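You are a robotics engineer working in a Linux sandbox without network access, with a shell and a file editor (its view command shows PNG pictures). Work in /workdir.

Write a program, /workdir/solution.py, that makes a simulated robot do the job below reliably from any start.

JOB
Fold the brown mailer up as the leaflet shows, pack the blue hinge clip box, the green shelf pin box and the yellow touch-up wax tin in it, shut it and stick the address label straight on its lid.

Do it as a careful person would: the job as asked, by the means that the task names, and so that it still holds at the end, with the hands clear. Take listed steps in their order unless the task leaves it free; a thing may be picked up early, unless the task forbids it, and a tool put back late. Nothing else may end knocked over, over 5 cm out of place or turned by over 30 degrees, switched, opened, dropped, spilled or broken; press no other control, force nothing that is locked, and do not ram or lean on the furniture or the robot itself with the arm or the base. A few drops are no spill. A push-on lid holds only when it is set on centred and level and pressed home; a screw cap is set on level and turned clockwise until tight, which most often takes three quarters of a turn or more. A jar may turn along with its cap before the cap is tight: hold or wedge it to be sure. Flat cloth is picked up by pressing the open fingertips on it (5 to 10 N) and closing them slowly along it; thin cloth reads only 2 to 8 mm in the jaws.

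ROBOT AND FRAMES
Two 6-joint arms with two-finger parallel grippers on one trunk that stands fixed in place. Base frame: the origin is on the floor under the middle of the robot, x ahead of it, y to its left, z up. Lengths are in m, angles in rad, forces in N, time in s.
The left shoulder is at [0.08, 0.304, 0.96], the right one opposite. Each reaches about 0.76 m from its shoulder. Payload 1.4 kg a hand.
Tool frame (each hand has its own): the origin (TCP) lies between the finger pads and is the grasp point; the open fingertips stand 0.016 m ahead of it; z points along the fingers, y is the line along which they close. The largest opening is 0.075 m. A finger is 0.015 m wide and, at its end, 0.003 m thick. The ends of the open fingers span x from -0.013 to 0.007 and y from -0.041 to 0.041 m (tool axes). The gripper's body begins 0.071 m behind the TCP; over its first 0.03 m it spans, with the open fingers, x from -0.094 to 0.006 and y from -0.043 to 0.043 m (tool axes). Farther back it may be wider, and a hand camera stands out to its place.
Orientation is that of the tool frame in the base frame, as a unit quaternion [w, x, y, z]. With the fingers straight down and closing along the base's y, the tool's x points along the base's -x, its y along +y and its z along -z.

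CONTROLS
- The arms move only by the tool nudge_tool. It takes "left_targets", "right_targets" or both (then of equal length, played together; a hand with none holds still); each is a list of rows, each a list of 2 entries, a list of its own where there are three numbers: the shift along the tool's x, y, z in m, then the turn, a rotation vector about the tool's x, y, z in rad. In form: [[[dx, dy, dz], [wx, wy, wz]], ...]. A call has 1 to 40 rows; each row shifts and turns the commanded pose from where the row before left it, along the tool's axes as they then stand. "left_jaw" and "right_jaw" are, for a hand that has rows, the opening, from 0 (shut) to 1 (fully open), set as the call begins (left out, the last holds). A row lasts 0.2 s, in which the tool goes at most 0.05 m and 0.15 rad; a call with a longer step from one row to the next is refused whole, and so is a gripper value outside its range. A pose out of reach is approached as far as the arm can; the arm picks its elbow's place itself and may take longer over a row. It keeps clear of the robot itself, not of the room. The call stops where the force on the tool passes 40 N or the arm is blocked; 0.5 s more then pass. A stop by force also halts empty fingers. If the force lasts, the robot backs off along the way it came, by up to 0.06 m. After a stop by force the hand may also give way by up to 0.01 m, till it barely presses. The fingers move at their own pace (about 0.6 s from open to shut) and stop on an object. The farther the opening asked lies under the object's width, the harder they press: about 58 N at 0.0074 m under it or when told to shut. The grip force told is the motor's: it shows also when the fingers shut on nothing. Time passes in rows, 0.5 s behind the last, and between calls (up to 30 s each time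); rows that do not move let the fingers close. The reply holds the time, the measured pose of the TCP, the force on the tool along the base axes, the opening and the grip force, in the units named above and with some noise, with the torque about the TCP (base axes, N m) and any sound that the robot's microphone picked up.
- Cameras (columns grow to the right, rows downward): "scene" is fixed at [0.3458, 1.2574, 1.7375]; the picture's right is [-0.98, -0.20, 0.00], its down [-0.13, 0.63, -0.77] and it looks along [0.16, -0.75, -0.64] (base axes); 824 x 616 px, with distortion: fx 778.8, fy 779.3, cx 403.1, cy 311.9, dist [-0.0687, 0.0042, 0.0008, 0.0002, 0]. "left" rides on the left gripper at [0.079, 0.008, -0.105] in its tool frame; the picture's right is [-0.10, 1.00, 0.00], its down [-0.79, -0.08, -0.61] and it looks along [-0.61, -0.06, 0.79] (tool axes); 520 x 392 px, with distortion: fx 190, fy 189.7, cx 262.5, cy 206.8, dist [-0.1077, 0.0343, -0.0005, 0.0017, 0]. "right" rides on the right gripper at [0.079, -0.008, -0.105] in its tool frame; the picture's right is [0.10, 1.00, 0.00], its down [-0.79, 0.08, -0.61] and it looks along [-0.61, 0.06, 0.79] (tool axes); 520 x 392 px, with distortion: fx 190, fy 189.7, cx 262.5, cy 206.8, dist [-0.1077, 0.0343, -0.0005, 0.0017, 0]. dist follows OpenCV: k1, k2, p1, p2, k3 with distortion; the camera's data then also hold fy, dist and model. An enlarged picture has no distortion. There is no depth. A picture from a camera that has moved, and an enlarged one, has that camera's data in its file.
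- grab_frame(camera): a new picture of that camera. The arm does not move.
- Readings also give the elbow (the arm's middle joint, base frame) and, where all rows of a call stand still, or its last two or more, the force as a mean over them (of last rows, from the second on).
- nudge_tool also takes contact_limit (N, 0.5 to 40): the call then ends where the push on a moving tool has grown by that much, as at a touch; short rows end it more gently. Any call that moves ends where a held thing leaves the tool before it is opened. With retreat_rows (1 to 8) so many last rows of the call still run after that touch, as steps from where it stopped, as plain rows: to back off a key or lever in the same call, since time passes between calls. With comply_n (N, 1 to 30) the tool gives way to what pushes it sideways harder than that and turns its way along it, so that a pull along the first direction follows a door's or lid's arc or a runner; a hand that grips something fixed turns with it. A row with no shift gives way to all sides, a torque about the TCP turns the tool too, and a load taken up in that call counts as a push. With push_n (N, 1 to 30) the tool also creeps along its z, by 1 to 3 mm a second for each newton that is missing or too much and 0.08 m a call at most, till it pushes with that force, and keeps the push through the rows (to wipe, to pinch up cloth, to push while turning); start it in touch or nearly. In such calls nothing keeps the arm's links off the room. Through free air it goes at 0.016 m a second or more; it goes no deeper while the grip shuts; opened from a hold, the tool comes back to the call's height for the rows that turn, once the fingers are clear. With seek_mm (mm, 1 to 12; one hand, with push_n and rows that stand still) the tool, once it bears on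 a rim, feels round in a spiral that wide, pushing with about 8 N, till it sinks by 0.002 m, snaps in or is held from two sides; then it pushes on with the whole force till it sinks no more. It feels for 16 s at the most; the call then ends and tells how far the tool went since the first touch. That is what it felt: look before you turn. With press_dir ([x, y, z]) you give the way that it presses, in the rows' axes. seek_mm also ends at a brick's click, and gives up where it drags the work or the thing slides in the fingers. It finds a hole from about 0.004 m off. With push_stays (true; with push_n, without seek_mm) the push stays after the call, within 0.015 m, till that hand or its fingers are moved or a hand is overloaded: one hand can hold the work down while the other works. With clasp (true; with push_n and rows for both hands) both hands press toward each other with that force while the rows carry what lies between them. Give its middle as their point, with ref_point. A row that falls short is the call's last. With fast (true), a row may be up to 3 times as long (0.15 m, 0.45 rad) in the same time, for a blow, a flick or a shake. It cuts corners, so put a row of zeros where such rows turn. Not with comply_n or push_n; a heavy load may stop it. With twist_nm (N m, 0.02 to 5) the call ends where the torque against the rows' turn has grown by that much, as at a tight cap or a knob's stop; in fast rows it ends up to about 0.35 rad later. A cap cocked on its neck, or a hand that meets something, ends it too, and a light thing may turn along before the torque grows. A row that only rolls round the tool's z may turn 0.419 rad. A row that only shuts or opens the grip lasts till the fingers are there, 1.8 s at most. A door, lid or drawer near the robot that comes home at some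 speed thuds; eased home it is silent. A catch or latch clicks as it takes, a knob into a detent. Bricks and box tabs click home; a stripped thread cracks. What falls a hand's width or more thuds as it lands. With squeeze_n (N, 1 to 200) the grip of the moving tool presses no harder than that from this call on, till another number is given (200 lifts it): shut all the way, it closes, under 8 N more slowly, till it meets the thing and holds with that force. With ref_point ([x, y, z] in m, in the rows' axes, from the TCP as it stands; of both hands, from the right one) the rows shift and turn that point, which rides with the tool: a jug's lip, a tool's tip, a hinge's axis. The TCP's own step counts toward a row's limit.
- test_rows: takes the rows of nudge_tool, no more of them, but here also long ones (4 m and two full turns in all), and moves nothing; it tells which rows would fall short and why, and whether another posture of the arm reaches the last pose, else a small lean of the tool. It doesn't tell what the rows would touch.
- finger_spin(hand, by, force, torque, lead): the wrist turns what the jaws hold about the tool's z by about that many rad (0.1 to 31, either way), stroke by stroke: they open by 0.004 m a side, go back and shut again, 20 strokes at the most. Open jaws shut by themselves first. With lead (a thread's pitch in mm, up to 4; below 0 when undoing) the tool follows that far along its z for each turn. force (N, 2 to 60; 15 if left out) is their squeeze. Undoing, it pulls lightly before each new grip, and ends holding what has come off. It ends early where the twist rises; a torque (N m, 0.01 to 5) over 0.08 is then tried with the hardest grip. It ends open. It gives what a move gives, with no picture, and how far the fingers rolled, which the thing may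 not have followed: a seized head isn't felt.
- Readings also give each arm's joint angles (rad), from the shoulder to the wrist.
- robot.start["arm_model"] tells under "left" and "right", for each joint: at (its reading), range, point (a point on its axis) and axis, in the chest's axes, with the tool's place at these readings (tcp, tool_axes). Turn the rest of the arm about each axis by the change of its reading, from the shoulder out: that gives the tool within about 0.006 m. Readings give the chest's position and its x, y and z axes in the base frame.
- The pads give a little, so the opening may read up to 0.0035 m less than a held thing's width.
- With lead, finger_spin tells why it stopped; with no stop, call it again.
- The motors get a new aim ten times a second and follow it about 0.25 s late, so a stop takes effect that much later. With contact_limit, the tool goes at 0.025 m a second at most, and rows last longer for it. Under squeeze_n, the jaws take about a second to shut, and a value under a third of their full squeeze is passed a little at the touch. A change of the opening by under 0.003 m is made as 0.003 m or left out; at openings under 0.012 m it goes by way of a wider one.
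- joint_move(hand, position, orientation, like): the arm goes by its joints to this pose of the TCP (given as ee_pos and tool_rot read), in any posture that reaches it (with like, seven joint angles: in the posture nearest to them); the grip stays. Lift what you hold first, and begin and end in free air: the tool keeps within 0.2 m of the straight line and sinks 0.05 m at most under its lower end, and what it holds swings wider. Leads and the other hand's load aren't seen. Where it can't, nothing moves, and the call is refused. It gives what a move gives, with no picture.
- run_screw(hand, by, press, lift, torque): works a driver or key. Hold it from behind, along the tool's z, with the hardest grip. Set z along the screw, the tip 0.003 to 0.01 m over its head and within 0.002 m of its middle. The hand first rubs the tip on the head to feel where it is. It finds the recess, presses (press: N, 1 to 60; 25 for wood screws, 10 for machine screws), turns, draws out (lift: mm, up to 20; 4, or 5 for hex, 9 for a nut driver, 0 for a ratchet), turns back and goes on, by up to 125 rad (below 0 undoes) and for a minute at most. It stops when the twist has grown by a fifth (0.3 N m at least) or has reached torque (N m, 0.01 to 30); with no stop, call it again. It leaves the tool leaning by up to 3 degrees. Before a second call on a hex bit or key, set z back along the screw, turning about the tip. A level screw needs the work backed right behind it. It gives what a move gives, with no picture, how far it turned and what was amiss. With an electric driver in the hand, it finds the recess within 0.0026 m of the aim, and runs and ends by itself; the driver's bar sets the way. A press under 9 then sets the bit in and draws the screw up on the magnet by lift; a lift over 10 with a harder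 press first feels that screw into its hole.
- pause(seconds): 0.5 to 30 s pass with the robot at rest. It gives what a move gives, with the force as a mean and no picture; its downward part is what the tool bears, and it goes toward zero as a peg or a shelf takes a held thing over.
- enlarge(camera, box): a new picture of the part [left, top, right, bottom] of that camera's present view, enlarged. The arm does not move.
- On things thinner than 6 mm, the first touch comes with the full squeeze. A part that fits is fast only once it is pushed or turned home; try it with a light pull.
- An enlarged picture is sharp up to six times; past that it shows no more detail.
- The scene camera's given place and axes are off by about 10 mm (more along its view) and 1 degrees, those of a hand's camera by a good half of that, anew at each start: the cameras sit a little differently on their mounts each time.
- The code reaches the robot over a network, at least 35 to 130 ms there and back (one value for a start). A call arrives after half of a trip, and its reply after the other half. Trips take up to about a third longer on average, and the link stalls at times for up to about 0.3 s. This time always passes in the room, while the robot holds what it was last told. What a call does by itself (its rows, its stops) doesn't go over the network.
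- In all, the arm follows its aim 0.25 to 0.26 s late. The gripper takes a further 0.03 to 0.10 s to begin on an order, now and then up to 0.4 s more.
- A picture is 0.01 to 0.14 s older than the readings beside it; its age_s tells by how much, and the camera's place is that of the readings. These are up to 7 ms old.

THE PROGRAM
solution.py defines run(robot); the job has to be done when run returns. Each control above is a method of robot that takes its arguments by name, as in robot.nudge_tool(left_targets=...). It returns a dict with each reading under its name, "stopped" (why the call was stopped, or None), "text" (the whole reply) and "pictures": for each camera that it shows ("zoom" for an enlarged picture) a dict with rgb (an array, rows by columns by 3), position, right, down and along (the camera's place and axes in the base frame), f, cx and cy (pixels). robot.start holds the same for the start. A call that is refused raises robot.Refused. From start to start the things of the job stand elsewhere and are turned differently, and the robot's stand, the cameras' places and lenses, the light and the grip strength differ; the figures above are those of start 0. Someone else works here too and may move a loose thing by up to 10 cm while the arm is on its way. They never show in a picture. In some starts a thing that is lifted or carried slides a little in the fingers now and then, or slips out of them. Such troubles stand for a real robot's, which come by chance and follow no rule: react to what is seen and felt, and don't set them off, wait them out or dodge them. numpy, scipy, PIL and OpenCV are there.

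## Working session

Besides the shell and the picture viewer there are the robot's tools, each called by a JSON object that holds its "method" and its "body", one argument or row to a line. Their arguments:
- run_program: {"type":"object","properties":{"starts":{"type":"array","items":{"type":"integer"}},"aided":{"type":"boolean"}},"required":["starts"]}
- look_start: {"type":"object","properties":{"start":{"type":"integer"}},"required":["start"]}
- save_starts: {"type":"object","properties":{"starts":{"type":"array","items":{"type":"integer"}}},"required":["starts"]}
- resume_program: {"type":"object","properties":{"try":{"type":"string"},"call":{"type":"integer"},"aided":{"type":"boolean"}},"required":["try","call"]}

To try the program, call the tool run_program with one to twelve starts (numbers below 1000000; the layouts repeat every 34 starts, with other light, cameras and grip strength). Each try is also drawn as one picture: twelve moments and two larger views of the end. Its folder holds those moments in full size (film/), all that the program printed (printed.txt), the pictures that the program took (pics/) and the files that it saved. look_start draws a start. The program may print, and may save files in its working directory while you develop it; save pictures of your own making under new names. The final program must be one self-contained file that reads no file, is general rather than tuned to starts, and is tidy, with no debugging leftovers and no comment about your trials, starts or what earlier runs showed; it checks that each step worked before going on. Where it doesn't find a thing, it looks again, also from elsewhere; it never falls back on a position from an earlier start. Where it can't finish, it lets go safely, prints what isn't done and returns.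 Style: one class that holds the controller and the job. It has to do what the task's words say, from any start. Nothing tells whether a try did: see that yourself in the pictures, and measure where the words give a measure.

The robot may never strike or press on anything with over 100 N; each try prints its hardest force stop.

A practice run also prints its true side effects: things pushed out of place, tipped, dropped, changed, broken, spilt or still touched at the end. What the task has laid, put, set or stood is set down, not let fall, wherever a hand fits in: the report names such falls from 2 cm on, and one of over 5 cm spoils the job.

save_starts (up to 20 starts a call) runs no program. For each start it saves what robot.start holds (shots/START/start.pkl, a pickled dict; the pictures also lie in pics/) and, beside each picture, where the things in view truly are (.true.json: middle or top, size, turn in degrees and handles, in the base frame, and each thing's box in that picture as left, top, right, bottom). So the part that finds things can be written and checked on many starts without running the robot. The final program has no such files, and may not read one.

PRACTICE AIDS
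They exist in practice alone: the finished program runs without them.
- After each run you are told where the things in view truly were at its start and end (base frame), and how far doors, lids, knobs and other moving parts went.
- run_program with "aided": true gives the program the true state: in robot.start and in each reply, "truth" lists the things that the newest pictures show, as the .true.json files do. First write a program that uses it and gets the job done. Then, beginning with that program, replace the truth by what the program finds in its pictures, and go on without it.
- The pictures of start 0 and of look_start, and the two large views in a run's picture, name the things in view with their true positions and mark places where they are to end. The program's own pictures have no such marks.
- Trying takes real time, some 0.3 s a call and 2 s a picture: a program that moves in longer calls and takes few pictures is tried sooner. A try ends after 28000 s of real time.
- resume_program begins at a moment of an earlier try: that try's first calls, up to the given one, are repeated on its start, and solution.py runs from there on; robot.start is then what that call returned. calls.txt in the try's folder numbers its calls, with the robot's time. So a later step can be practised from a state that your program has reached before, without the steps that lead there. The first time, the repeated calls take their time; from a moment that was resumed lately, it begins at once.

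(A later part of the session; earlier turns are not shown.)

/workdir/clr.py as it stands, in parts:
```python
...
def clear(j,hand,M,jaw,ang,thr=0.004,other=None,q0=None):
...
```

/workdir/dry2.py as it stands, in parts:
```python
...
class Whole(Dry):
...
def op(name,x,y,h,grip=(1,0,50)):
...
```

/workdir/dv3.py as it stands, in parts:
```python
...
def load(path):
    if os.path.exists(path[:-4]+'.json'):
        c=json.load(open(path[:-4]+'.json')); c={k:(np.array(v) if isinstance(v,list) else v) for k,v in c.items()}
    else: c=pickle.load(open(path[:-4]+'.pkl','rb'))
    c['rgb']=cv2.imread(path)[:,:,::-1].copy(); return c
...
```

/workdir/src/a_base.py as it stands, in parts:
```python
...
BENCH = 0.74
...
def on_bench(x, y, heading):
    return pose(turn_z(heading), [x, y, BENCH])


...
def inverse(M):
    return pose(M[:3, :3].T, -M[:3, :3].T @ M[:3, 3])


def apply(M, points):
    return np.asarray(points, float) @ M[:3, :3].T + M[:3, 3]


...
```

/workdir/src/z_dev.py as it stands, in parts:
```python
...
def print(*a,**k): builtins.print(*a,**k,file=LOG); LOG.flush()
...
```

```bash
cd /workdir && cat src/c_vision.py; cat t12.py; cat t16.py; cat t9.py; cat t15.py
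```

```text
# ---------------------------------------------------------------- pictures

WIDTHS = (12, 9, 6, 4, 3, 2, 1.5, 1.5)


def make_view(picture):
    """A picture with its camera, its log brightness and colours, and where it shows the dark hands."""
    rgb = picture['rgb']
    told = pose(nearest_rotation(np.column_stack([picture[k] for k in ('right', 'down', 'along')])),
                picture['position'])
    log = np.log(cv2.GaussianBlur(rgb.astype(np.float32), (0, 0), 0.7) + 4)
    bright = log.mean(2)
    brown = cv2.GaussianBlur(log[..., 0] - 0.5 * log[..., 1] - 0.5 * log[..., 2], (0, 0), 0.7)
    level, block = np.percentile(bright, 75), np.ones((7, 7), np.uint8)
    dark = ((bright < level - 0.85) & (brown < np.percentile(brown, 75) - 0.08)) | (bright < level - 1.3)
    dark = cv2.dilate(cv2.morphologyEx(np.uint8(dark), cv2.MORPH_OPEN, block), block)
    return SimpleNamespace(
        rgb=rgb, told=told, prior=told, pose=told, size=np.array(rgb.shape[1::-1]),
        focal=np.array([picture['f'], picture.get('fy', picture['f'])]), centre=np.array([picture['cx'], picture['cy']]),
        dist=np.array(picture.get('dist', np.zeros(5)), float), layers=np.dstack([bright, brown, np.float32(dark)]),
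        red=log[..., 0] - log[..., 1], green=log[..., 1] - log[..., 2])


def project(view, points):
    d = (np.asarray(points, float) - view.pose[:3, 3]) @ view.pose[:3, :3]
    depth = np.maximum(d[..., 2], 1e-3)
    x, y = d[..., 0] / depth, d[..., 1] / depth
    k1, k2, p1, p2, _ = view.dist
    r2 = np.minimum(x * x + y * y, 6)
    g = 1 + k1 * r2 + k2 * r2 * r2
    return np.stack([x * g + 2 * p1 * x * y + p2 * (r2 + 2 * x * x),
                     y * g + p1 * (r2 + 2 * y * y) + 2 * p2 * x * y], -1) * view.focal + view.centre


def in_picture(view, uv, margin=4):
    return ((uv > margin) & (uv < view.size - 1 - margin)).all(-1)


def sample(image, uv, fill=1):
    flat = np.clip(uv, -1e4, 1e4).astype(np.float32).reshape(uv.shape[0], -1, 2)
    out = cv2.remap(image, flat[..., 0], flat[..., 1], cv2.INTER_LINEAR, borderValue=(fill,) * 4)
    return out.reshape(uv.shape[:-1] + image.shape[2:])


def level_grid(x_range, y_range, z, cell):
    """Points of a level plane, rows along x and columns along y."""
    x, y = np.meshgrid(np.arange(*x_range, cell), np.arange(*y_range, cell), indexing='ij')
    return np.dstack([x, y, np.full_like(x, z)])


def blank_candidates(view, count=10, cell=0.005):
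    """Poses at which the flat blank's outline lies best on the steps from bench colour to card colour."""
    grid = level_grid((-0.05, 0.95), (-0.55, 0.65), BENCH, cell)
    layers = sample(view.layers, project(view, grid))
    seen = np.float32(layers[..., 2] < 0.05)
    weight = cv2.GaussianBlur(seen, (0, 0), 1.2)
    brown = cv2.GaussianBlur(layers[..., 1] * seen, (0, 0), 1.2) / (weight + 1e-3)
    slope = np.dstack(np.gradient(brown)) * (weight > 0.6)[..., None]
    slope = cv2.GaussianBlur(slope / np.hypot(np.linalg.norm(slope, axis=2), 0.008)[..., None], (0, 0), 1.2)
    cut = RIMS.kind == CUT
    middle, outward = (RIMS.a + RIMS.b)[cut] / 2, RIMS.outward[cut]
    spectra = [np.fft.rfft2(slope[..., i]) for i in range(2)]
    headings, scores = np.arange(-180, 180, 5), []
    for heading in headings:
        R = turn_z(heading)[:2, :2]
        stamp = np.zeros(slope.shape)
        np.add.at(stamp, tuple((np.round(middle @ R.T / cell).astype(int) % slope.shape[:2]).T), -outward @ R.T)
        scores.append(np.fft.irfft2(sum(spectra[i] * np.conj(np.fft.rfft2(stamp[..., i])) for i in range(2)),
                                    slope.shape[:2]))
    scores = np.array(scores)
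    scores[:, (np.abs(grid[..., 0] - 0.43) > 0.27) | (np.abs(grid[..., 1] - 0.06) > 0.36)] = -np.inf
    found = []
    for _ in range(count):
        k, i, j = np.unravel_index(scores.argmax(), scores.shape)
        found.append(on_bench(*grid[i, j, :2], headings[k]))
        scores[np.abs(wrap(headings - headings[k])) < 8, max(i - 3, 0):i + 4, max(j - 3, 0):j + 4] = -np.inf
    return found


def visible_rims(view, frames):
    """The rim pieces that the view shows: index, ends, kind and on which side alone card lies, if on one."""
    eye, M = view.pose[:3, 3], frames[RIMS.panel]
    to_eye = np.einsum('nji,nj->ni', M[:, :3, :3], eye - M[:, :3, 3])
    to_eye -= np.c_[(RIMS.a + RIMS.b) / 2, np.full(len(M), CARD / 2)]
    from_above, facing = to_eye[:, 2] > 0, (to_eye[:, :2] * RIMS.outward).sum(1) > 0
    bent = (M[:, :3, 2] * frames[RIMS.beyond][:, :3, 2]).sum(1) < np.cos(np.radians(12))
    kind = np.where((RIMS.kind == CREASE) & bent, FOLD, RIMS.kind)
    steep = np.abs(to_eye[:, 2]) / np.linalg.norm(to_eye, axis=1)
    kind = np.where((kind == CUT) & ((to_eye[:, :2] * RIMS.outward).sum(1) > 2 * np.abs(to_eye[:, 2])), FLUTES, kind)
    height = np.where(kind == FLUTES, CARD / 2, np.where(from_above ^ (facing & (kind == CUT)), CARD, 0))
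    a, b = (np.einsum('nij,nj->ni', M[:, :3, :3], np.c_[end, height]) + M[:, :3, 3] for end in (RIMS.a, RIMS.b))
    middle = (a + b) / 2
    k = np.nonzero(in_picture(view, project(view, a)) & in_picture(view, project(view, b))
                   & ((middle - eye) @ view.pose[:3, 2] > 0.03) & ((kind != CREASE) | (RIMS.beyond < RIMS.panel))
                   & ((steep > 0.06) | (kind == FLUTES)))[0]
    k = k[~behind_card(middle[k], eye, frames)]
    ray = middle[k] - eye
    aside = np.cross(b[k] - a[k], ray)
    aside *= (0.018 * np.linalg.norm(ray, axis=1) / np.linalg.norm(aside, axis=1))[:, None]
    card = behind_card(eye + 3 * np.r_[ray + aside, ray - aside], eye, frames).reshape(2, -1).astype(int)
    return k, a[k], b[k], kind[k], card[0] - card[1]


def edge_strength(view, a, b, kind, side, reach):
    """How much each line across a rim piece looks like that rim, pixel by pixel, and whether it is in the clear."""
    ua, ub = project(view, a), project(view, b)
    length = np.linalg.norm(ub - ua, axis=1)
    normal = (ub - ua)[:, ::-1] * [1, -1] / np.maximum(length, 1e-6)[:, None]
    uv = (ua[:, None, None] + (ub - ua)[:, None, None] * np.linspace(0.1, 0.9, 5)[:, None, None]
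          + normal[:, None, None] * np.arange(-reach - 3, reach + 4)[:, None])
    samples = sample(view.layers, uv)
    bright, brown, dark = np.moveaxis(samples.mean(1), 2, 0)
    rough = np.abs(np.diff(samples[..., 0], 2, axis=1)).mean(1)
    ripple = rough[:, 3:-3] - np.maximum(rough[:, 6:], rough[:, :-6])
    step = np.abs(bright[:, 4:-2] - bright[:, 2:-4])
    colour = (brown[:, 4:-2] - brown[:, 2:-4]) * side[:, None]
    groove = (bright[:, 6:] + bright[:, :-6]) / 2 - (bright[:, 2:-4] + bright[:, 3:-3] + bright[:, 4:-2]) / 3

    def level(x):
        return np.maximum(x, 0) / (1 + np.maximum(x, 0))
    kind = kind[:, None]
    strength = np.select([kind == FLUTES, side[:, None] != 0, (kind == CREASE) | (kind == SLIT)],
                         [level(np.maximum(groove / 0.07, ripple / 0.05)), 0.6 * level(colour / 0.02) + 0.4 * level(step / 0.08), level(groove / 0.03)],
                         level(step / 0.06))
    return strength, dark[:, 3:-3] < 0.1, normal, np.clip(length / 6, 0.2, 1.5)


def fit_mailer(views, box, angles, free=None, box_slack=(0.01, 0.05), camera_slack=(0.002, 0.006),
               widths=WIDTHS):
    """Moves the box, the free creases (name: slack in degrees) and the cameras till the rims lie on the edges seen."""
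    free, angles = free or {}, dict(angles)
    first = 3 + len(free)
    slack = np.r_[box_slack[0], box_slack, np.radians(list(free.values())),
                  np.tile(np.repeat(camera_slack, 3), len(views))]
    moved = np.zeros(len(slack))
    result = SimpleNamespace(box=box, angles=angles, score=0, count=0, poses=[v.prior for v in views])
    for view in views:
        view.pose = view.prior
    for width in widths:
        local, reach, parts = panel_frames(angles), int(2.5 * width + 2), []
        frames = np.array([box @ local[n] for n in NAMES])
        for i, view in enumerate(views):
            k, a, b, kind, side = visible_rims(view, frames)
            if len(k) < 3:
                continue
            strength, clear, normal, weight = edge_strength(view, a, b, kind, side, reach)
            P = (a + b) / 2
            G = np.stack([((project(view, P + e) - project(view, P)) * normal).sum(1) for e in np.eye(3) * 1e-4], 1) * 1e4
            J = np.zeros((len(k), len(slack)))
            J[:, :2], J[:, 2] = G[:, :2], np.cross(P - box[:3, 3], G)[:, 2]
            for c, name in enumerate(free):
                M, panel = box @ local[name], PANELS[name]
                lever = np.cross(P - apply(M, [*panel.point, CARD / 2]), G)
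                J[:, 3 + c] = CARRIES[name][RIMS.panel[k]] * (lever @ M[:3, :3] @ [*panel.axis, 0])
            J[:, first + 6 * i:first + 6 * i + 6] = -np.c_[G, np.cross(P - view.pose[:3, 3], G)]
            parts.append((J, strength ** 2 * clear, weight, clear[:, reach], k))
        if not parts:
            return result
        J, strength, weight, clear, k = (np.concatenate(x) for x in zip(*parts))
        offsets, step = np.arange(-reach, reach + 1), np.zeros(len(slack))
        for _ in range(6):
            near = np.exp(-0.5 * ((offsets - (J @ step)[:, None]) / width) ** 2)
            mass = (strength * near).sum(1)
            target = (strength * near * offsets).sum(1) / (mass + 1e-9)
            w = weight * mass / (mass + 0.03 * near.sum(1) + 0.1) / (width ** 2 + 1) / 2
            information = J.T @ (w[:, None] * J) + np.diag(slack ** -2.0)
            step = np.linalg.solve(information, J.T @ (w * target) - moved / slack ** 2)
        moved += step
        box = pose(rexp(UP * step[2]) @ box[:3, :3], box[:3, 3] + [*step[:2], 0])
        for c, name in enumerate(free):
            angles[name] = angles.get(name, 0) + np.degrees(step[3 + c])
        for view, c in zip(views, step[first:].reshape(-1, 6)):
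            view.pose = pose(rexp(c[3:]) @ view.pose[:3, :3], view.pose[:3, 3] + c[:3])
    hit = np.sqrt((strength * (np.abs(offsets - (J @ step)[:, None]) < 1.6)).max(1))
    weight = weight * clear
    result.box, result.poses, result.covariance = box, [v.pose for v in views], np.linalg.inv(information)
    result.score, result.count = (hit * weight).sum() / (weight.sum() + 5), weight.sum()
    result.hit, result.weight, result.panel = hit, weight, RIMS.panel[k]
    return result


def evidence(fit):
    return (fit.score - 0.3) * fit.count


def scan_crease(views, box, angles, name, span, step=2.5):
    """The angles within the span at which the rims that this crease carries lie best on edges, best first."""
    tried = np.arange(span[0], span[1] + 1, step)
    support = np.zeros(len(tried))
    for i, angle in enumerate(tried):
        local = panel_frames({**angles, name: angle})
        frames = np.array([box @ local[n] for n in NAMES])
        for view in views:
            _, a, b, kind, side = visible_rims(view, frames)
            if len(a):
                strength, clear, _, weight = edge_strength(view, a, b, kind, side, 2)
                support[i] += (((strength * clear).max(1) - 0.33) * weight * clear[:, 2]).sum()
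    padded = np.r_[-np.inf, support, -np.inf]
    peaks = np.nonzero((support >= padded[:-2]) & (support >= padded[2:]))[0]
    return tried[peaks[np.argsort(-support[peaks])]]


def measure_mailer(views, box, angles, spans, guess=(), slack=(0.008, 0.06)):
    """The box's pose and the angles of the creases named, each of which lies near its guess or anywhere in its span."""
    free, angles = {**dict.fromkeys(guess, 6), **dict.fromkeys(spans, 12)}, {**angles, **dict(guess)}
    best = max((fit_mailer(views, box, angles, free, slack, widths=WIDTHS[first:]) for first in (0, 3, 5)), key=evidence)
    for name, span in [*spans.items()] * min(len(spans), 2):
        for view, placed in zip(views, best.poses):
            view.pose = placed
        fits = [fit_mailer(views, best.box, {**best.angles, name: angle}, free, slack, widths=(2, 1.5, 1.5))
                for angle in scan_crease(views, best.box, best.angles, name, span)[:2]]
        best = max([best] + fits, key=evidence)
    return best


def search_mailer(views, box, angles):
    """The pose of the partly folded mailer, anywhere within a hand's breadth of where it was."""
    shifts = [(x, y) for x in np.arange(-0.1, 0.11, 0.025) for y in np.arange(-0.1, 0.11, 0.025) if np.hypot(x, y) < 0.115]
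    starts = [pose(p=[*shift, 0]) @ box @ pose(turn_z(turn)) for shift in shifts for turn in (0, -20, 20)]
    fits = [fit_mailer(views, start, angles, None, (0.03, 0.25), widths=(12, 7, 4, 1.5)) for start in starts]
    return max(fits, key=evidence).box


def shows_items(views, box):
    """Whether blue or green is to be seen through the top of the box."""
    top = apply(box, level_grid((-0.08, 0.08), (-0.045, 0.045), LID_Z, 0.003))
    return any((sample(colour_share(view, colour), project(view, top), 0) > 0.5).mean() > 0.03
               for view in views for colour in ('blue', 'green'))


def locate_blank(view):
    """The flat blank anywhere in a view whose camera is known only roughly."""
    fits = [fit_mailer([view], box, {}, box_slack=(0.03, 0.15), camera_slack=(0.012, 0.05),
                       widths=(9, 7, 5, 4, 3, 2, 1.5, 1.5)) for box in blank_candidates(view)]
    return max(fits, key=evidence)


def climb(score, start, steps, rounds):
    """A pattern search for the highest score, with steps that are halved in each round."""
    x, best = np.array(start, float), score(start)
    for scale in 0.5 ** np.arange(rounds):
        for _ in range(12):
            tried = [x + way * scale * step for step in np.diag(steps) for way in (1, -1)]
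            scores = [score(t) for t in tried]
            if max(scores) <= best:
                break
            x, best = tried[int(np.argmax(scores))], max(scores)
    return x, best


def along_outline(corners, step):
    """Evenly spread points on the convex outline of plane points, and the outward normals there."""
    a = cv2.convexHull(np.float32(corners))[:, 0]
    d = np.roll(a, -1, 0) - a
    length = np.linalg.norm(d, axis=1)
    ends = np.cumsum(length)
    at = (np.arange(step) + 0.5) / step * ends[-1]
    k = np.searchsorted(ends, at)
    way = d[k] / length[k, None]
    return a[k] + way * (at - ends[k] + length[k])[:, None], way[:, ::-1] * [1, -1]


def colour_share(view, colour):
    """From 0 to 1, how much each pixel has of an item's colour."""
    r, g = view.red, view.green
    value = {'blue': np.minimum(-r - g, -2 * r), 'green': np.minimum(-2 * r, g - r),
             'yellow': np.minimum(g - 1.5 * r, g + 2 * r - 0.3)}[colour]
    return np.clip((value - 0.12) / 0.4, 0, 1)


def item_layers(view, item):
    """The share of the item's colour, and where something dark may hide the item."""
    share = colour_share(view, item.colour)
    return np.dstack([share, view.layers[..., 2] * (cv2.dilate(share, np.ones((9, 9))) < 0.5)])


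def item_contrast(view, layers, item, place, reach):
    """How well the item's outline at this place parts its colour from the rest, within so many pixels."""
    points, normals = along_outline(project(view, apply(place, item.corners)), 72)
    across = sample(layers, points[:, None] + normals[:, None] * reach * np.array([-1, -0.4, 0.4, 1])[:, None])
    clear = across[..., 1].max(1) < 0.3
    return ((across[..., 0] @ [0.5, 0.5, -0.5, -0.5]) * clear).sum() / (clear.sum() + 0.35 * (~clear).sum())


def locate_item(view, item, near=None, floor=BENCH):
    """Where the item's outline lies best on its colour: its pose, the score and its size in pixels."""
    layers = item_layers(view, item)
    span = ((0.1, 0.8), (-0.45, 0.8)) if near is None else [(c - 0.13, c + 0.13) for c in near[:2]]
    grid = level_grid(*span, floor + 0.8 * item.size[2], 0.004)
    seen = sample(layers, project(view, grid), 0)[..., 0] * ((grid - view.pose[:3, 3]) @ view.pose[:3, 2] > 0.03)
    blobs = cv2.GaussianBlur(np.float32(seen), (0, 0), 4) - 0.8 * cv2.GaussianBlur(np.float32(seen), (0, 0), 12)

    def placed(x):
        return pose(turn_z(x[2]), [x[0], x[1], floor])

    def contrast(reach):
        return lambda x: item_contrast(view, layers, item, placed(x), reach)

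    found = SimpleNamespace(pose=None, score=0, pixels=0)
    for _ in range(3):
        i, j = np.unravel_index(blobs.argmax(), blobs.shape)
        if blobs[i, j] < 0.08:
            break
        blobs[max(i - 12, 0):i + 13, max(j - 12, 0):j + 13] = 0
        pixels = item.size[1] * view.focal[0] / np.linalg.norm(grid[i, j] - view.pose[:3, 3])
        x, _ = max((climb(contrast(pixels / 5), [*grid[i, j, :2], heading], (0.006, 0.006, 12), 2)
                    for heading in ((0,) if item.round else (0, 45, 90, 135))), key=lambda result: result[1])
        x, score = climb(contrast(max(3, pixels / 12)), x, (0.002, 0.002, 4), 4)
        if score > found.score:
            found = SimpleNamespace(pose=placed(x), score=score, pixels=pixels)
    return found


def locate_label(view, z=FEEDER[2] + BENCH):
    """Where the bright label lies on the feeder's dark top: its pose and the score."""
    cell, bright, warmth = 0.004, view.layers[..., 0], view.red + view.green
    grid = level_grid((0.15, 0.85), (-0.6, 0.1), z, cell)
    level, uv = np.percentile(bright, 75), project(view, grid)
    uv[(grid - view.pose[:3, 3]) @ view.pose[:3, 2] < 0.03] = -9
    white = np.clip(bright - level + 0.6, 0, 0.7) / 0.7 * np.clip((np.percentile(warmth, 80) - warmth - 0.05) / 0.15, 0, 1)
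    white = cv2.morphologyEx(sample(np.float32(white), uv, 0), cv2.MORPH_CLOSE, np.ones((3, 3)))
    dark = sample(np.float32(np.clip((level - 0.2 - bright) / 0.45, 0, 1)), uv, 0.5)

    def least(plan, heading, spots, size):
        smooth = cv2.blur(plan, (size, size))
        shifts = np.array(spots) @ turn_z(heading)[:2, :2].T / cell
        return np.min([np.roll(smooth, -np.round(shift).astype(int), (0, 1)) for shift in shifts], 0)

    headings = np.arange(-180, 180, 6)
    inside = [(x, y) for x in (-0.018, 0.018) for y in (-0.025, 0, 0.028)]
    around = [(x, y) for x in (-0.044, 0.044) for y in (0.003, 0.03, 0.06, 0.085)] + [(0, 0.055), (0, 0.085)]
    scores = np.array([least(white, h, inside, 5) * least(dark, h, around, 3) for h in headings])
    k, i, j = np.unravel_index(scores.argmax(), scores.shape)
    found = fit_label(view, pose(turn_z(headings[k]), grid[i, j]), True)
    found.score = scores.max() * (found.score > 0.2)
    return found


def fit_label(view, guess, on_feeder):
    """The pose near the guess at which the label's outline parts bright from dark best, and that contrast."""
    points, normals = along_outline([(sx * LABEL[0] / 2, sy * LABEL[1] / 2) for sx in (-1, 1) for sy in (-1, 1)], 140)
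    backed = points[:, 1] > (-0.006 if on_feeder else -1)

    def placed(x):
        return pose(turn_z(x[2]), [x[0], x[1], guess[2, 3]])

    def contrast(x, reach):
        across = points[backed, None] + normals[backed, None] * reach * np.array([-1, -0.4, 0.4, 1])[:, None]
        levels = sample(view.layers[..., 0], project(view, apply(placed(x), np.pad(across, ((0, 0), (0, 0), (0, 1))))))
        return (np.exp(levels - 5.5) @ [0.5, 0.5, -0.5, -0.5]).mean()

    pixel = np.linalg.norm(guess[:3, 3] - view.pose[:3, 3]) / view.focal[0]
    x, _ = climb(lambda x: contrast(x, 0.008), [*guess[:2, 3], heading_of(guess)], (0.003, 0.003, 4), 2)
    x, score = climb(lambda x: contrast(x, max(0.003, 2 * pixel)), x, (0.001, 0.001, 2), 4)
    return SimpleNamespace(pose=placed(x), score=score)


def locate_leaflet(views):
    """Where the leaflet's stand is, from the pale foot and sides of its sheet against the bench: its pose and the score."""
    half, foot = LEAFLET[0] / 2, np.array([0, -LEAFLET[1] / 2, 0])
    rim = [(foot + [x, 0, 0], -LEAFLET_SLOPE) for x in np.linspace(-half, half, 18)[1:-1]]
    rim += [(foot + [s * half, 0, 0] + up * LEAFLET_SLOPE, [s, 0, 0]) for s, top in ((1, 0.12), (-1, 0.05))
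            for up in np.arange(0.02, top, 0.015)]
    points, normals = (np.array(column) for column in zip(*rim))
    layers = []
    for view in views:
        warmth = view.red + view.green
        layers.append(np.dstack([np.clip((np.percentile(warmth, 80) - warmth - 0.1) / 0.15, 0, 1), view.layers[..., 2]]))

    def contrast(x, reach):
        across = apply(on_bench(*x), points[:, None] + normals[:, None] * reach * np.array([-1, -0.3, 0.3, 1])[:, None])
        seen = np.concatenate([sample(pale, project(view, across)) for view, pale in zip(views, layers)])
        clear = seen[..., 1].max(1) < 0.3
        return (seen[..., 0] @ [0.5, 0.5, -0.5, -0.5] * clear).sum() / (clear.sum() + 0.3 * (~clear).sum())

    starts = [(x, y, h) for x in np.arange(0.62, 0.95, 0.03) for y in np.arange(0.2, 0.56, 0.05) for h in (-102, -90, -78)]
    x, _ = max((climb(lambda x: contrast(x, 0.025), start, (0.015, 0.025, 5), 2)
                for start in sorted(starts, key=lambda x: -contrast(x, 0.04))[:4]), key=lambda result: result[1])
    x, score = climb(lambda x: contrast(x, 0.01), x, (0.005, 0.008, 2), 3)
    return SimpleNamespace(pose=on_bench(*x), score=score)


def bench_map(views, box):
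    """For each cell of PLAN, whether one of the views shows the bench's wood or card there."""
    near = np.linalg.norm(PLAN - box[:3, 3] - [0.1, 0, 0], axis=2) < 0.35
    wood = np.zeros(near.shape, bool)
    for view in views:
        uv = project(view, PLAN)
        clear = (sample(view.layers, uv)[..., 2] < 0.05) & ((PLAN - view.pose[:3, 3]) @ view.pose[:3, 2] > 0.03)
        warmth = sample(view.red + view.green, uv)
        if (clear & near).sum() > 200:
            wood |= clear & (warmth > np.median(warmth[clear & near]) - 0.17)
    return wood


PLAN = level_grid((0.1, 0.85), (-0.55, 0.8), BENCH, 0.01)


exec(open('dry2.py').read().split("if __name__=='__main__' and")[0])
import sys
from multiprocessing import Pool
def f(a):
    Whole.panels=False; D=op(sys.argv[1],*a); w={}
    for t,x in D.W.items():
        for k,v in x.items():
            if ('IK' in k and v<-0.003) or ('BODY' in k and v<0.005) or ('lim' in k and v<0.0005) or ('/' in k and v<(0.012 if 'cmd' in k else 0.008)): w[t[:4]+':'+k]=min(w.get(k,9),v)
    return f"{a} "+' '.join(f'{k}={v*1e3:.0f}' for k,v in w.items())
A=[(x,y,h) for x in eval(sys.argv[2]) for y in eval(sys.argv[3]) for h in eval(sys.argv[4])]
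with Pool(2) as p:
    for o in p.imap(f,A): print(o,flush=True)
exec(open('dry2.py').read().split("if __name__=='__main__' and")[0])
def sweep(D,hand,fn):
    rec=[]; old=D.send
    def send(commands,jaws,options):
        for h in jaws: D.arms[h].jaw=jaws[h]
        a=D.arms[hand]
        for aim,F,q,Mc in D.rec[hand][::2]: rec.append(np.vstack(list(body(a.model,q,a.jaw).values())+list(body(a.model,solve_joints(a.model,Mc,q)[0],a.jaw).values())))
        D.rec={h:[] for h in HANDS}; return True
    D.send=send; fn(); D.send=old; return cKDTree(np.vstack(rec))
def rate(D,hand,tree,MF,jaw):
    M,F=MF; a=D.arms[hand]; D.put(hand,M,jaw); Mc=D.command_for(hand,M,np.pad(F,(0,3))); D.rec={h:[] for h in HANDS}
    B=body(a.model,a.q,jaw); C=body(a.model,solve_joints(a.model,Mc,a.q)[0],jaw)
    d=min(tree.query(P,distance_upper_bound=0.1)[0].min() for P in [*B.values(),*C.values()]); fr=panel_frames(D.angles)
    pd=min((panel_dist(apply(inverse(D.box),P),fr[n],h),k+'-'+SH(n)) for k,P in B.items() if k!='fin' for n,h in zip(NAMES,HULLS))
    return f"d{min(d,0.1)*1e3:.0f} lee{min(D.leeway(hand,M),D.leeway(hand,Mc)):.2f} {pd[1]}{pd[0]*1e3:.0f}"
if __name__=='__main__':
  for b in ((0.44,-0.02,-88),(0.44,0.1,-88),(0.44,0,-80)):
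    D=Whole(*b,{**SIDES,'left wing':90,'right wing':90}); D.home(); tree=sweep(D,'right',lambda:(D.go({'right':[D.spot('right',0.1,-0.03,0.24,45,35,50)]}),D.fold_tuck('right'),D.park('right'))); F=(0,0,-13); print(b)
    for out,tilt in ((0.045,35),(0.06,35),(0.055,45),(0.05,55)): print('  front',out,tilt,rate(D,'left',tree,D.spot('left',out,-WALL_Y-0.003,0.036,0,tilt,90,F),0))
    for y,slant in ((-0.02,38),(-0.02,50),(-0.02,58),(-0.03,50)): print('  side',y,slant,rate(D,'left',tree,D.astride('left',0.095,0.036,0,slant,F,y),0))
    for out,y,att in ((0.095,-0.02,(0,30,90)),(0.095,-0.02,(20,35,80)),(0.095,-0.03,(30,30,70))): print('  top',out,y,att,rate(D,'left',tree,D.spot('left',out,y,0.063,*att,F),0))
exec(open('/workdir/fp.py').read().split("if __name__=='__main__':")[0])
import json,sys
def truth(i):
    T={}
    for f in glob.glob(f'/workdir/shots/{i}/pics/*.true.json'):
        t=json.load(open(f)); t=t if isinstance(t,list) else t.get('things',t); T.update({x['name']:x for x in t})
    return T
def P(t,add=0): return on_bench(*t['centre'][:2],t['yaw']+add)
for i in map(int,sys.argv[1:] or range(34)):
    T=truth(i); b=P(T['brown mailer']); j=FP(b[0,3],b[1,3],heading_of(b)); j.label=pose(turn_z(T['address label']['yaw']),T['address label']['centre'])
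    j.places={it.name:P(T[it.name],90*(it.colour=='green')) for it in ITEMS}; j.wood=(PLAN[...,1]<max(0.62,max(p[1,3] for p in j.places.values())+0.07))&(PLAN[...,0]>b[0,3]-0.12)
    j.plan=pl=plan_places(b,j.label,-88 if j.label_camera()>0 else -70); o=''
    for _ in range(6):
        bl=[it for it in ITEMS if j.in_the_way(it)]
        if not bl: break
        it=max(bl,key=lambda it:j.places[it.name][1,3]); c=j.grip_choices(it,(25,35,12,45,0))
        if not c: j.draw(it); o+=f' draw {it.colour} {fm(j.places[it.name][:2,3]*100)}'; continue
        j.places[it.name]=j.free_place(it,c[0][1]); o+=f' {it.colour[0]}{c[0][1]}'
    else: o+=' NOROOM'
    j.box=pl.rest; j.angles['back wall']=88; o+=' |'
    for it in ITEMS:
        if not j.grip_choices(it,it.tilts):
            c=j.grip_choices(it,(25,35,12,45,0))
            if not c: j.draw(it); o+=f' draw {it.colour} {fm(j.places[it.name][:2,3]*100)}'; c=j.grip_choices(it,ASIDE_TILTS)
            if not j.grip_choices(it,it.tilts):
                j.places[it.name]=j.free_place(it,c[0][1]); o+=f' {it.colour[0]}{c[0][1]}'+('' if j.grip_choices(it,it.tilts) else 'BAD')
        j.places[it.name]=j.box
    o+=' |'
    for op,M in (('back',pl.walls),('front',pl.walls),('lears',pl.walls),('rears',pl.ears),('rside',pl.right),('lside',pl.rest),('shut',pl.rest)):
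        D=do(op,M[0,3],M[1,3],heading_of(M)); bad={k:v for k,v in D.bad.items() if v<-0.002 and not(k[1:]=='lean' and v>-0.008)}
        if bad: o+=f' {op}:'+','.join(f'{k}{v*1e3:.0f}' for k,v in bad.items())
    print(i,f'y{pl.walls[1,3]*100:.0f},{pl.ears[1,3]*100:.0f},{pl.right[1,3]*100:.0f},{pl.rest[1,3]*100:.0f} c{j.label_camera()}',o,flush=True)
exec(open('dv3.py').read())
R={}
for s in range(34):
    T=truth(s); b=T['brown mailer']; B=on_bench(*b['centre'][:2],b['yaw']); vs=[]
    for cam in ('scene','left'):
        v=make_view(load(f'shots/{s}/pics/000_{cam}.png')); f=locate_blank(v)
        if f.score>0.48 and gap(f.box,B)[0]<0.08: v.pose=v.prior=B@inverse(f.box)@f.poses[0]; vs.append(v)
    f=locate_leaflet(vs); P=f.pose; R[s]=(P[0,3],P[1,3],heading_of(P)); c=apply(P,[0.21,-0.0965,0]); lab=T['address label']
    print(s,len(vs),f'{f.score:.2f}',np.round(R[s],2),'corner',np.round(c[:2],2),'box',np.round([*b['centre'][:2],b['yaw']],2),'label',np.round([*lab['centre'][:2],lab['yaw']],2))
pickle.dump(R,open('leaf.pkl','wb'))
```

```bash
cd /workdir && cat > t17.py <<'E'
import pickle,json,glob,numpy as np
exec(open('src/a_base.py').read())
R=pickle.load(open('leaf.pkl','rb'))
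def truth(i):
    T={}
    for f in glob.glob(f'/workdir/shots/{i}/pics/*.true.json'):
        t=json.load(open(f)); t=t if isinstance(t,list) else t.get('things',t); T.update({x['name']:x for x in t})
    return T
for s in range(34):
    T=truth(s); b=T['brown mailer']; l=T['address label']; P=on_bench(*R[s]); c=apply(P,[0.21,-0.0965,0])
    print(s,'box %.2f %.2f %.0f'%(*b['centre'][:2],b['yaw']),'lab %.2f %.2f %.0f'%(*l['centre'][:2],l['yaw']),'leafcorner %.2f %.2f %.0f'%(*c[:2],R[s][2]))
E
python3 t17.py; cat fp.py | head -40; cat dry.py | head -70
```

```text
0 box 0.45 0.12 -80 lab 0.42 -0.21 -62 leafcorner 0.76 0.28 -98
1 box 0.35 0.12 -93 lab 0.34 -0.27 -97 leafcorner 0.73 0.16 -80
2 box 0.44 0.03 -105 lab 0.47 -0.23 -59 leafcorner 0.65 0.14 -77
3 box 0.42 0.00 -120 lab 0.35 -0.30 -70 leafcorner 0.68 0.16 -94
4 box 0.46 0.03 -124 lab 0.46 -0.36 -104 leafcorner 0.78 0.06 -90
5 box 0.49 -0.03 -89 lab 0.65 -0.30 -87 leafcorner 0.79 0.10 -86
6 box 0.45 0.09 -118 lab 0.37 -0.25 -123 leafcorner 0.75 0.12 -86
7 box 0.38 0.15 -106 lab 0.40 -0.24 -56 leafcorner 0.66 0.18 -96
8 box 0.43 0.03 -84 lab 0.49 -0.32 -54 leafcorner 0.76 0.21 -88
9 box 0.45 0.06 44 lab 0.51 -0.14 -121 leafcorner 0.77 0.21 -93
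10 box 0.47 0.07 32 lab 0.40 -0.23 -90 leafcorner 0.64 0.25 -90
11 box 0.44 0.12 -107 lab 0.47 -0.22 -92 leafcorner 0.72 0.27 -101
12 box 0.42 0.02 -101 lab 0.36 -0.33 -72 leafcorner 0.65 0.10 -96
13 box 0.47 0.02 -135 lab 0.45 -0.31 -73 leafcorner 0.74 0.08 -86
14 box 0.45 0.12 -95 lab 0.41 -0.24 -106 leafcorner 0.83 0.16 -82
15 box 0.39 0.14 -76 lab 0.38 -0.26 -101 leafcorner 0.64 0.26 -99
16 box 0.33 0.02 -93 lab 0.36 -0.29 -74 leafcorner 0.63 0.17 -98
17 box 0.37 0.10 -131 lab 0.33 -0.25 -93 leafcorner 0.57 0.18 -102
18 box 0.45 0.11 -80 lab 0.51 -0.23 -55 leafcorner 0.82 0.14 -84
19 box 0.40 0.12 -117 lab 0.33 -0.19 -128 leafcorner 0.71 0.21 -86
20 box 0.34 0.08 -58 lab 0.48 -0.26 -71 leafcorner 0.58 0.22 -96
21 box 0.32 -0.02 -124 lab 0.37 -0.34 -74 leafcorner 0.55 0.15 -94
22 box 0.44 0.11 -75 lab 0.37 -0.20 -114 leafcorner 0.77 0.15 -88
23 box 0.42 0.09 -120 lab 0.45 -0.23 -106 leafcorner 0.70 0.16 -96
24 box 0.44 0.01 -82 lab 0.51 -0.36 -82 leafcorner 0.78 0.09 -72
25 box 0.41 0.00 -70 lab 0.53 -0.27 -99 leafcorner 0.69 0.12 -102
26 box 0.46 0.19 -105 lab 0.63 -0.22 -94 leafcorner 0.81 0.22 -74
27 box 0.38 -0.01 -115 lab 0.41 -0.39 -55 leafcorner 0.58 0.12 -81
28 box 0.40 -0.05 -101 lab 0.40 -0.40 -64 leafcorner 0.72 0.05 -92
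29 box 0.47 0.02 -99 lab 0.52 -0.34 -60 leafcorner 0.75 0.11 -100
30 box 0.38 0.01 -91 lab 0.37 -0.32 -106 leafcorner 0.76 0.11 -83
31 box 0.48 0.14 -88 lab 0.48 -0.26 -56 leafcorner 0.79 0.17 -94
32 box 0.42 -0.01 -96 lab 0.53 -0.32 -111 leafcorner 0.72 0.10 -90
33 box 0.41 0.16 -57 lab 0.47 -0.17 -63 leafcorner 0.73 0.25 -82
exec(open('/workdir/dry.py').read())
class FP(Dry):
    cloud=__name__=="__main__" and "fp.py" in __import__("sys").argv[0]
    def __init__(s,*a,**k):
        super().__init__(*a,**k); s.pts=[]; s.reading=dict(s.reading); s.bad={}
    def lab(s,*a): pass
    def now(s,n): return 70
    def send(s,commands,jaws,options):
        for h in jaws: s.arms[h].jaw=jaws[h]
        for h in HANDS:
            for aim,F,q,Mc in s.rec[h]:
                if s.cloud: P=np.vstack(list(cloud(inverse(s.box)@aim,s.arms[h].jaw).values())); s.pts.append(P[P[:,2]<0.1][::3])
                m=s.arms[h].model; e=gap(forward(m,q)[0],aim); qc,_=solve_joints(m,Mc,q); Wc=forward(m,qc)[2]; mg=np.minimum(qc-m.limits[:,0],m.limits[:,1]-qc)
                def note(k,v): s.bad[h[0]+k]=min(s.bad.get(h[0]+k,9),v)
                if e[0]>0.002 or e[1]>0.02: note('IK',-max(e[0],e[1]*0.1))
                if mg.min()<0.03: note(f'lim{mg.argmin()}',(mg.min()-0.03)*0.057)
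                for k,p,r in(('w3',Wc[3],0.098),('w4',Wc[4],0.104),('cam',apply(Mc,[0.087,0,-0.118]),0.06),('palm',apply(Mc,[-0.09,0,-0.08]),0.1)):
                    v=np.hypot(max(p[0]-0.12,0),max(p[2]-0.836,0))-r
                    if v<0.005: note('B'+k,v)
        for h,c in commands[-1].items(): s.arms[h].sent=c
        s.rec={h:[] for h in HANDS}; return True
    def within_reach(s,h,aim):
        M=super().within_reach(h,aim); t=np.degrees(gap(M,aim)[1])
        if t>3 and apply(inverse(s.box)@aim,TIP)[2]<0.075: s.bad[h[0]+'lean']=min(s.bad.get(h[0]+'lean',0),-t/1e3)
        return M
def home(D):
    for h in HANDS: D.put(h,D.lookout(h))
def wall(w):
    def f(D):
        D.lift_ear(w); D.hold_down('right',*WALL_HOLDS[w]); D.angles[w]=0; D.raise_wall(w,f'left {w.split()[0]} ear'); (D.push_back_wall if w=='back wall' else D.push_front_wall)()
    return f
def ears(h):
    def f(D):
        D.hold_down(OTHER[h],0.045,0,(10,23,88)); D.squeeze_ear(h,'back',6); D.go({h:[D.lookout(h)]}); D.squeeze_ear(h,'front',6)
    return f
def side(h):
    def f(D):
        D.hold_down(OTHER[h],0.015,-0.01,(60,29,0)); D.lift_side(h); D.raise_side(h); D.roll_side(h)
    return f
def shut(D):
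exec(open('/workdir/clr.py').read().split("if __name__")[0])
def wrist(m,q):
    F,J,P=forward(m,q); o=[]
    for i,r,a,b in((4,0.032,0,0.05),(3,0.035,-0.036,0.036)):
        R=axes(J[3:,i],[0.3,0.2,0.9]); o+=[P[i]+R@[r*np.cos(t),r*np.sin(t),z] for t in np.linspace(0,6.28,20) for z in np.linspace(a,b,6)]
    return np.array(o)
class Dry(MailerJob):
    def __init__(s,x=0.40,y=0.0,h=-90,angles=None,thr=0.004,quiet=False):
        st=pickle.load(open('/workdir/shots/32/start.pkl','rb')); s.rec={h:[] for h in HANDS}; s.ready=False
        super().__init__(types.SimpleNamespace(start=st)); s.box=on_bench(x,y,h); s.angles.update(angles or {}); s.thr=thr; s.n=0; s.ready=True; s.quiet=quiet; s.angle_fn=None; s.extra=[]
    def true_pose(s,h): return s.arms[h].aim if s.ready else s.read_pose(h)
    def felt(s,h): return s.arms[h].force[:3]
    def call(s,*a,**k): return None
    def anchor(s,h): pass
    def log(s,*a): pass
    def look(s,h): pass
    def shot(s,*a,**k): pass
    def pinches(s,h): return s.arms[h].force[2]>-15
    def checkpoint(s,n): pass
    def track(s,*a,**k): return types.SimpleNamespace(score=0.6)
    def settle(s,*a,**k): return 0
    def put(s,h,M,jaw=None):
        M=M[0] if isinstance(M,tuple) else M; a=s.arms[h]; a.q=solve_joints(a.model,M,a.model.at)[0]; a.aim=a.sent=M; a.force=np.zeros(6)
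        if jaw is not None: a.jaw=jaw
    def command_for(s,hand,aim,force):
        M=super().command_for(hand,aim,force); s.rec[hand].append((aim,force,s.arms[hand].q.copy(),M)); return M
    def send(s,commands,jaws,options):
        s.n+=1
        for h in jaws: s.arms[h].jaw=jaws[h]
        rows=len(commands); commands=commands[-1]
        for h,c in commands.items(): s.arms[h].sent=c
        n=max(len(r) for r in s.rec.values()); W={}; 
        def note(k,v): W[k]=min(W.get(k,9),v)
        for i in range(n):
            ang=dict(s.angles); M={h:(s.rec[h][i][0] if s.rec[h] else s.arms[h].aim) for h in HANDS}
            if s.angle_fn: ang.update(s.angle_fn({h:apply(inverse(s.box)@M[h],TIP) for h in HANDS}))
            fr=panel_frames(ang); C={h:cloud(inverse(s.box)@M[h],s.arms[h].jaw) for h in HANDS}
            for h in HANDS:
                C[h]['wrist']=apply(inverse(s.box),wrist(s.arms[h].model,s.rec[h][i][2] if s.rec[h] else s.arms[h].q))
                for k,P in C[h].items():
                    k=k[:3]
                    if s.rec[h] and k!='tip': note(f'{h[0]}{k}-bench',P[:,2].min()-0.003)
                    if P[:,2].min()>0.26: continue
                    for nme,hull in zip(NAMES,HULLS):
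                        if abs(fr[nme][2,2])<0.9999 or fr[nme][2,3]>0.002: note(f'{h[0]}{k}-{SH(nme)}',panel_dist(P,fr[nme],hull))
                if s.rec[h]:
                    aim,F,q,Mc=s.rec[h][i]; m=s.arms[h].model; e=gap(forward(m,q)[0],aim)
                    if e[0]>0.002 or e[1]>0.02: note(f'{h[0]}IK',-max(e[0],e[1]*0.1))
                    qc,_=solve_joints(m,Mc,q); Wc=forward(m,qc)[2]; mg=np.minimum(qc-m.limits[:,0],m.limits[:,1]-qc)
                    if mg.min()<0.06: note(f'{h[0]}lim{mg.argmin()}',mg.min()*0.057)
                    for k,p,r in(('w3',Wc[3],0.098),('w4',Wc[4],0.104),('cam',apply(Mc,[0.087,0,-0.118]),0.06),('palm',apply(Mc,[-0.09,0,-0.08]),0.1)):
                        note(f'{h[0]}BODY{k}',np.hypot(max(p[0]-0.12,0),max(p[2]-0.836,0))-r-0.01)
            A,B=(np.vstack(list(C[h].values()))[::2] for h in HANDS); note('HANDS',cKDTree(A).query(B)[0].min()-0.008)
            A,B=(np.vstack(list(cloud(s.rec[h][i][3] if s.rec[h] else s.arms[h].sent,s.arms[h].jaw).values()))[::2] for h in HANDS); note('CMD',cKDTree(A).query(B)[0].min()-0.016)
        o=' '.join(f'{k}:{v*1e3:.0f}' for k,v in W.items() if v<s.thr)
        if o or not s.quiet: print(f'{s.n:2d} rows{rows} '+' '.join(f"{h[0]}{fm(apply(inverse(s.box)@s.arms[h].aim,TIP)*1e3)}" for h in commands),o)
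        s.rec={h:[] for h in HANDS}; return True
```

```bash
cd /workdir && cat > t18.py <<'E'
exec(open('dry2.py').read().split("if __name__=='__main__' and")[0])
Whole.panels=False
for name,st in (('back',(0.395,-0.04,-65)),('back',(0.415,0.05,-83)),('lears',(0.415,0.05,-83)),('front',(0.415,0.05,-83))):
    SHADOW.clear(); D=op(name,*st); P=np.vstack([p for t,h,k,p in SHADOW]); P=P[P[:,2]<BENCH+0.265]; P[:,0]-=0.51*(P[:,2]-BENCH)
    B=apply(inverse(D.box),P); print(name,st,' '.join(f"{x:.2f}:{B[(B[:,0]>=x)&(B[:,0]<x+0.03),1].max(initial=-1):.2f}" for x in np.arange(-0.42,0.05,0.03)))
E
python3 t18.py
```

```text
back (0.395, -0.04, -65) -0.42:0.14 -0.39:0.17 -0.36:0.19 -0.33:0.20 -0.30:0.20 -0.27:0.19 -0.24:0.19 -0.21:0.19 -0.18:0.19 -0.15:0.18 -0.12:0.13 -0.09:0.09 -0.06:0.08 -0.03:0.09 -0.00:0.06 0.03:0.04
back (0.415, 0.05, -83) -0.42:0.12 -0.39:0.21 -0.36:0.21 -0.33:0.21 -0.30:0.22 -0.27:0.22 -0.24:0.22 -0.21:0.20 -0.18:0.19 -0.15:0.18 -0.12:0.14 -0.09:0.09 -0.06:0.06 -0.03:0.08 -0.00:0.07 0.03:0.04
lears (0.415, 0.05, -83) -0.42:-1.00 -0.39:0.04 -0.36:0.12 -0.33:0.14 -0.30:0.13 -0.27:0.13 -0.24:0.13 -0.21:0.12 -0.18:0.10 -0.15:0.10 -0.12:0.05 -0.09:0.05 -0.06:-1.00 -0.03:-0.02 -0.00:-0.01 0.03:0.00
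front (0.415, 0.05, -83) -0.42:-1.00 -0.39:-0.09 -0.36:0.00 -0.33:0.01 -0.30:0.02 -0.27:0.02 -0.24:0.02 -0.21:0.00 -0.18:-0.00 -0.15:-0.01 -0.12:-0.03 -0.09:-0.03 -0.06:-0.01 -0.03:-0.00 -0.00:0.02 0.03:0.03
```

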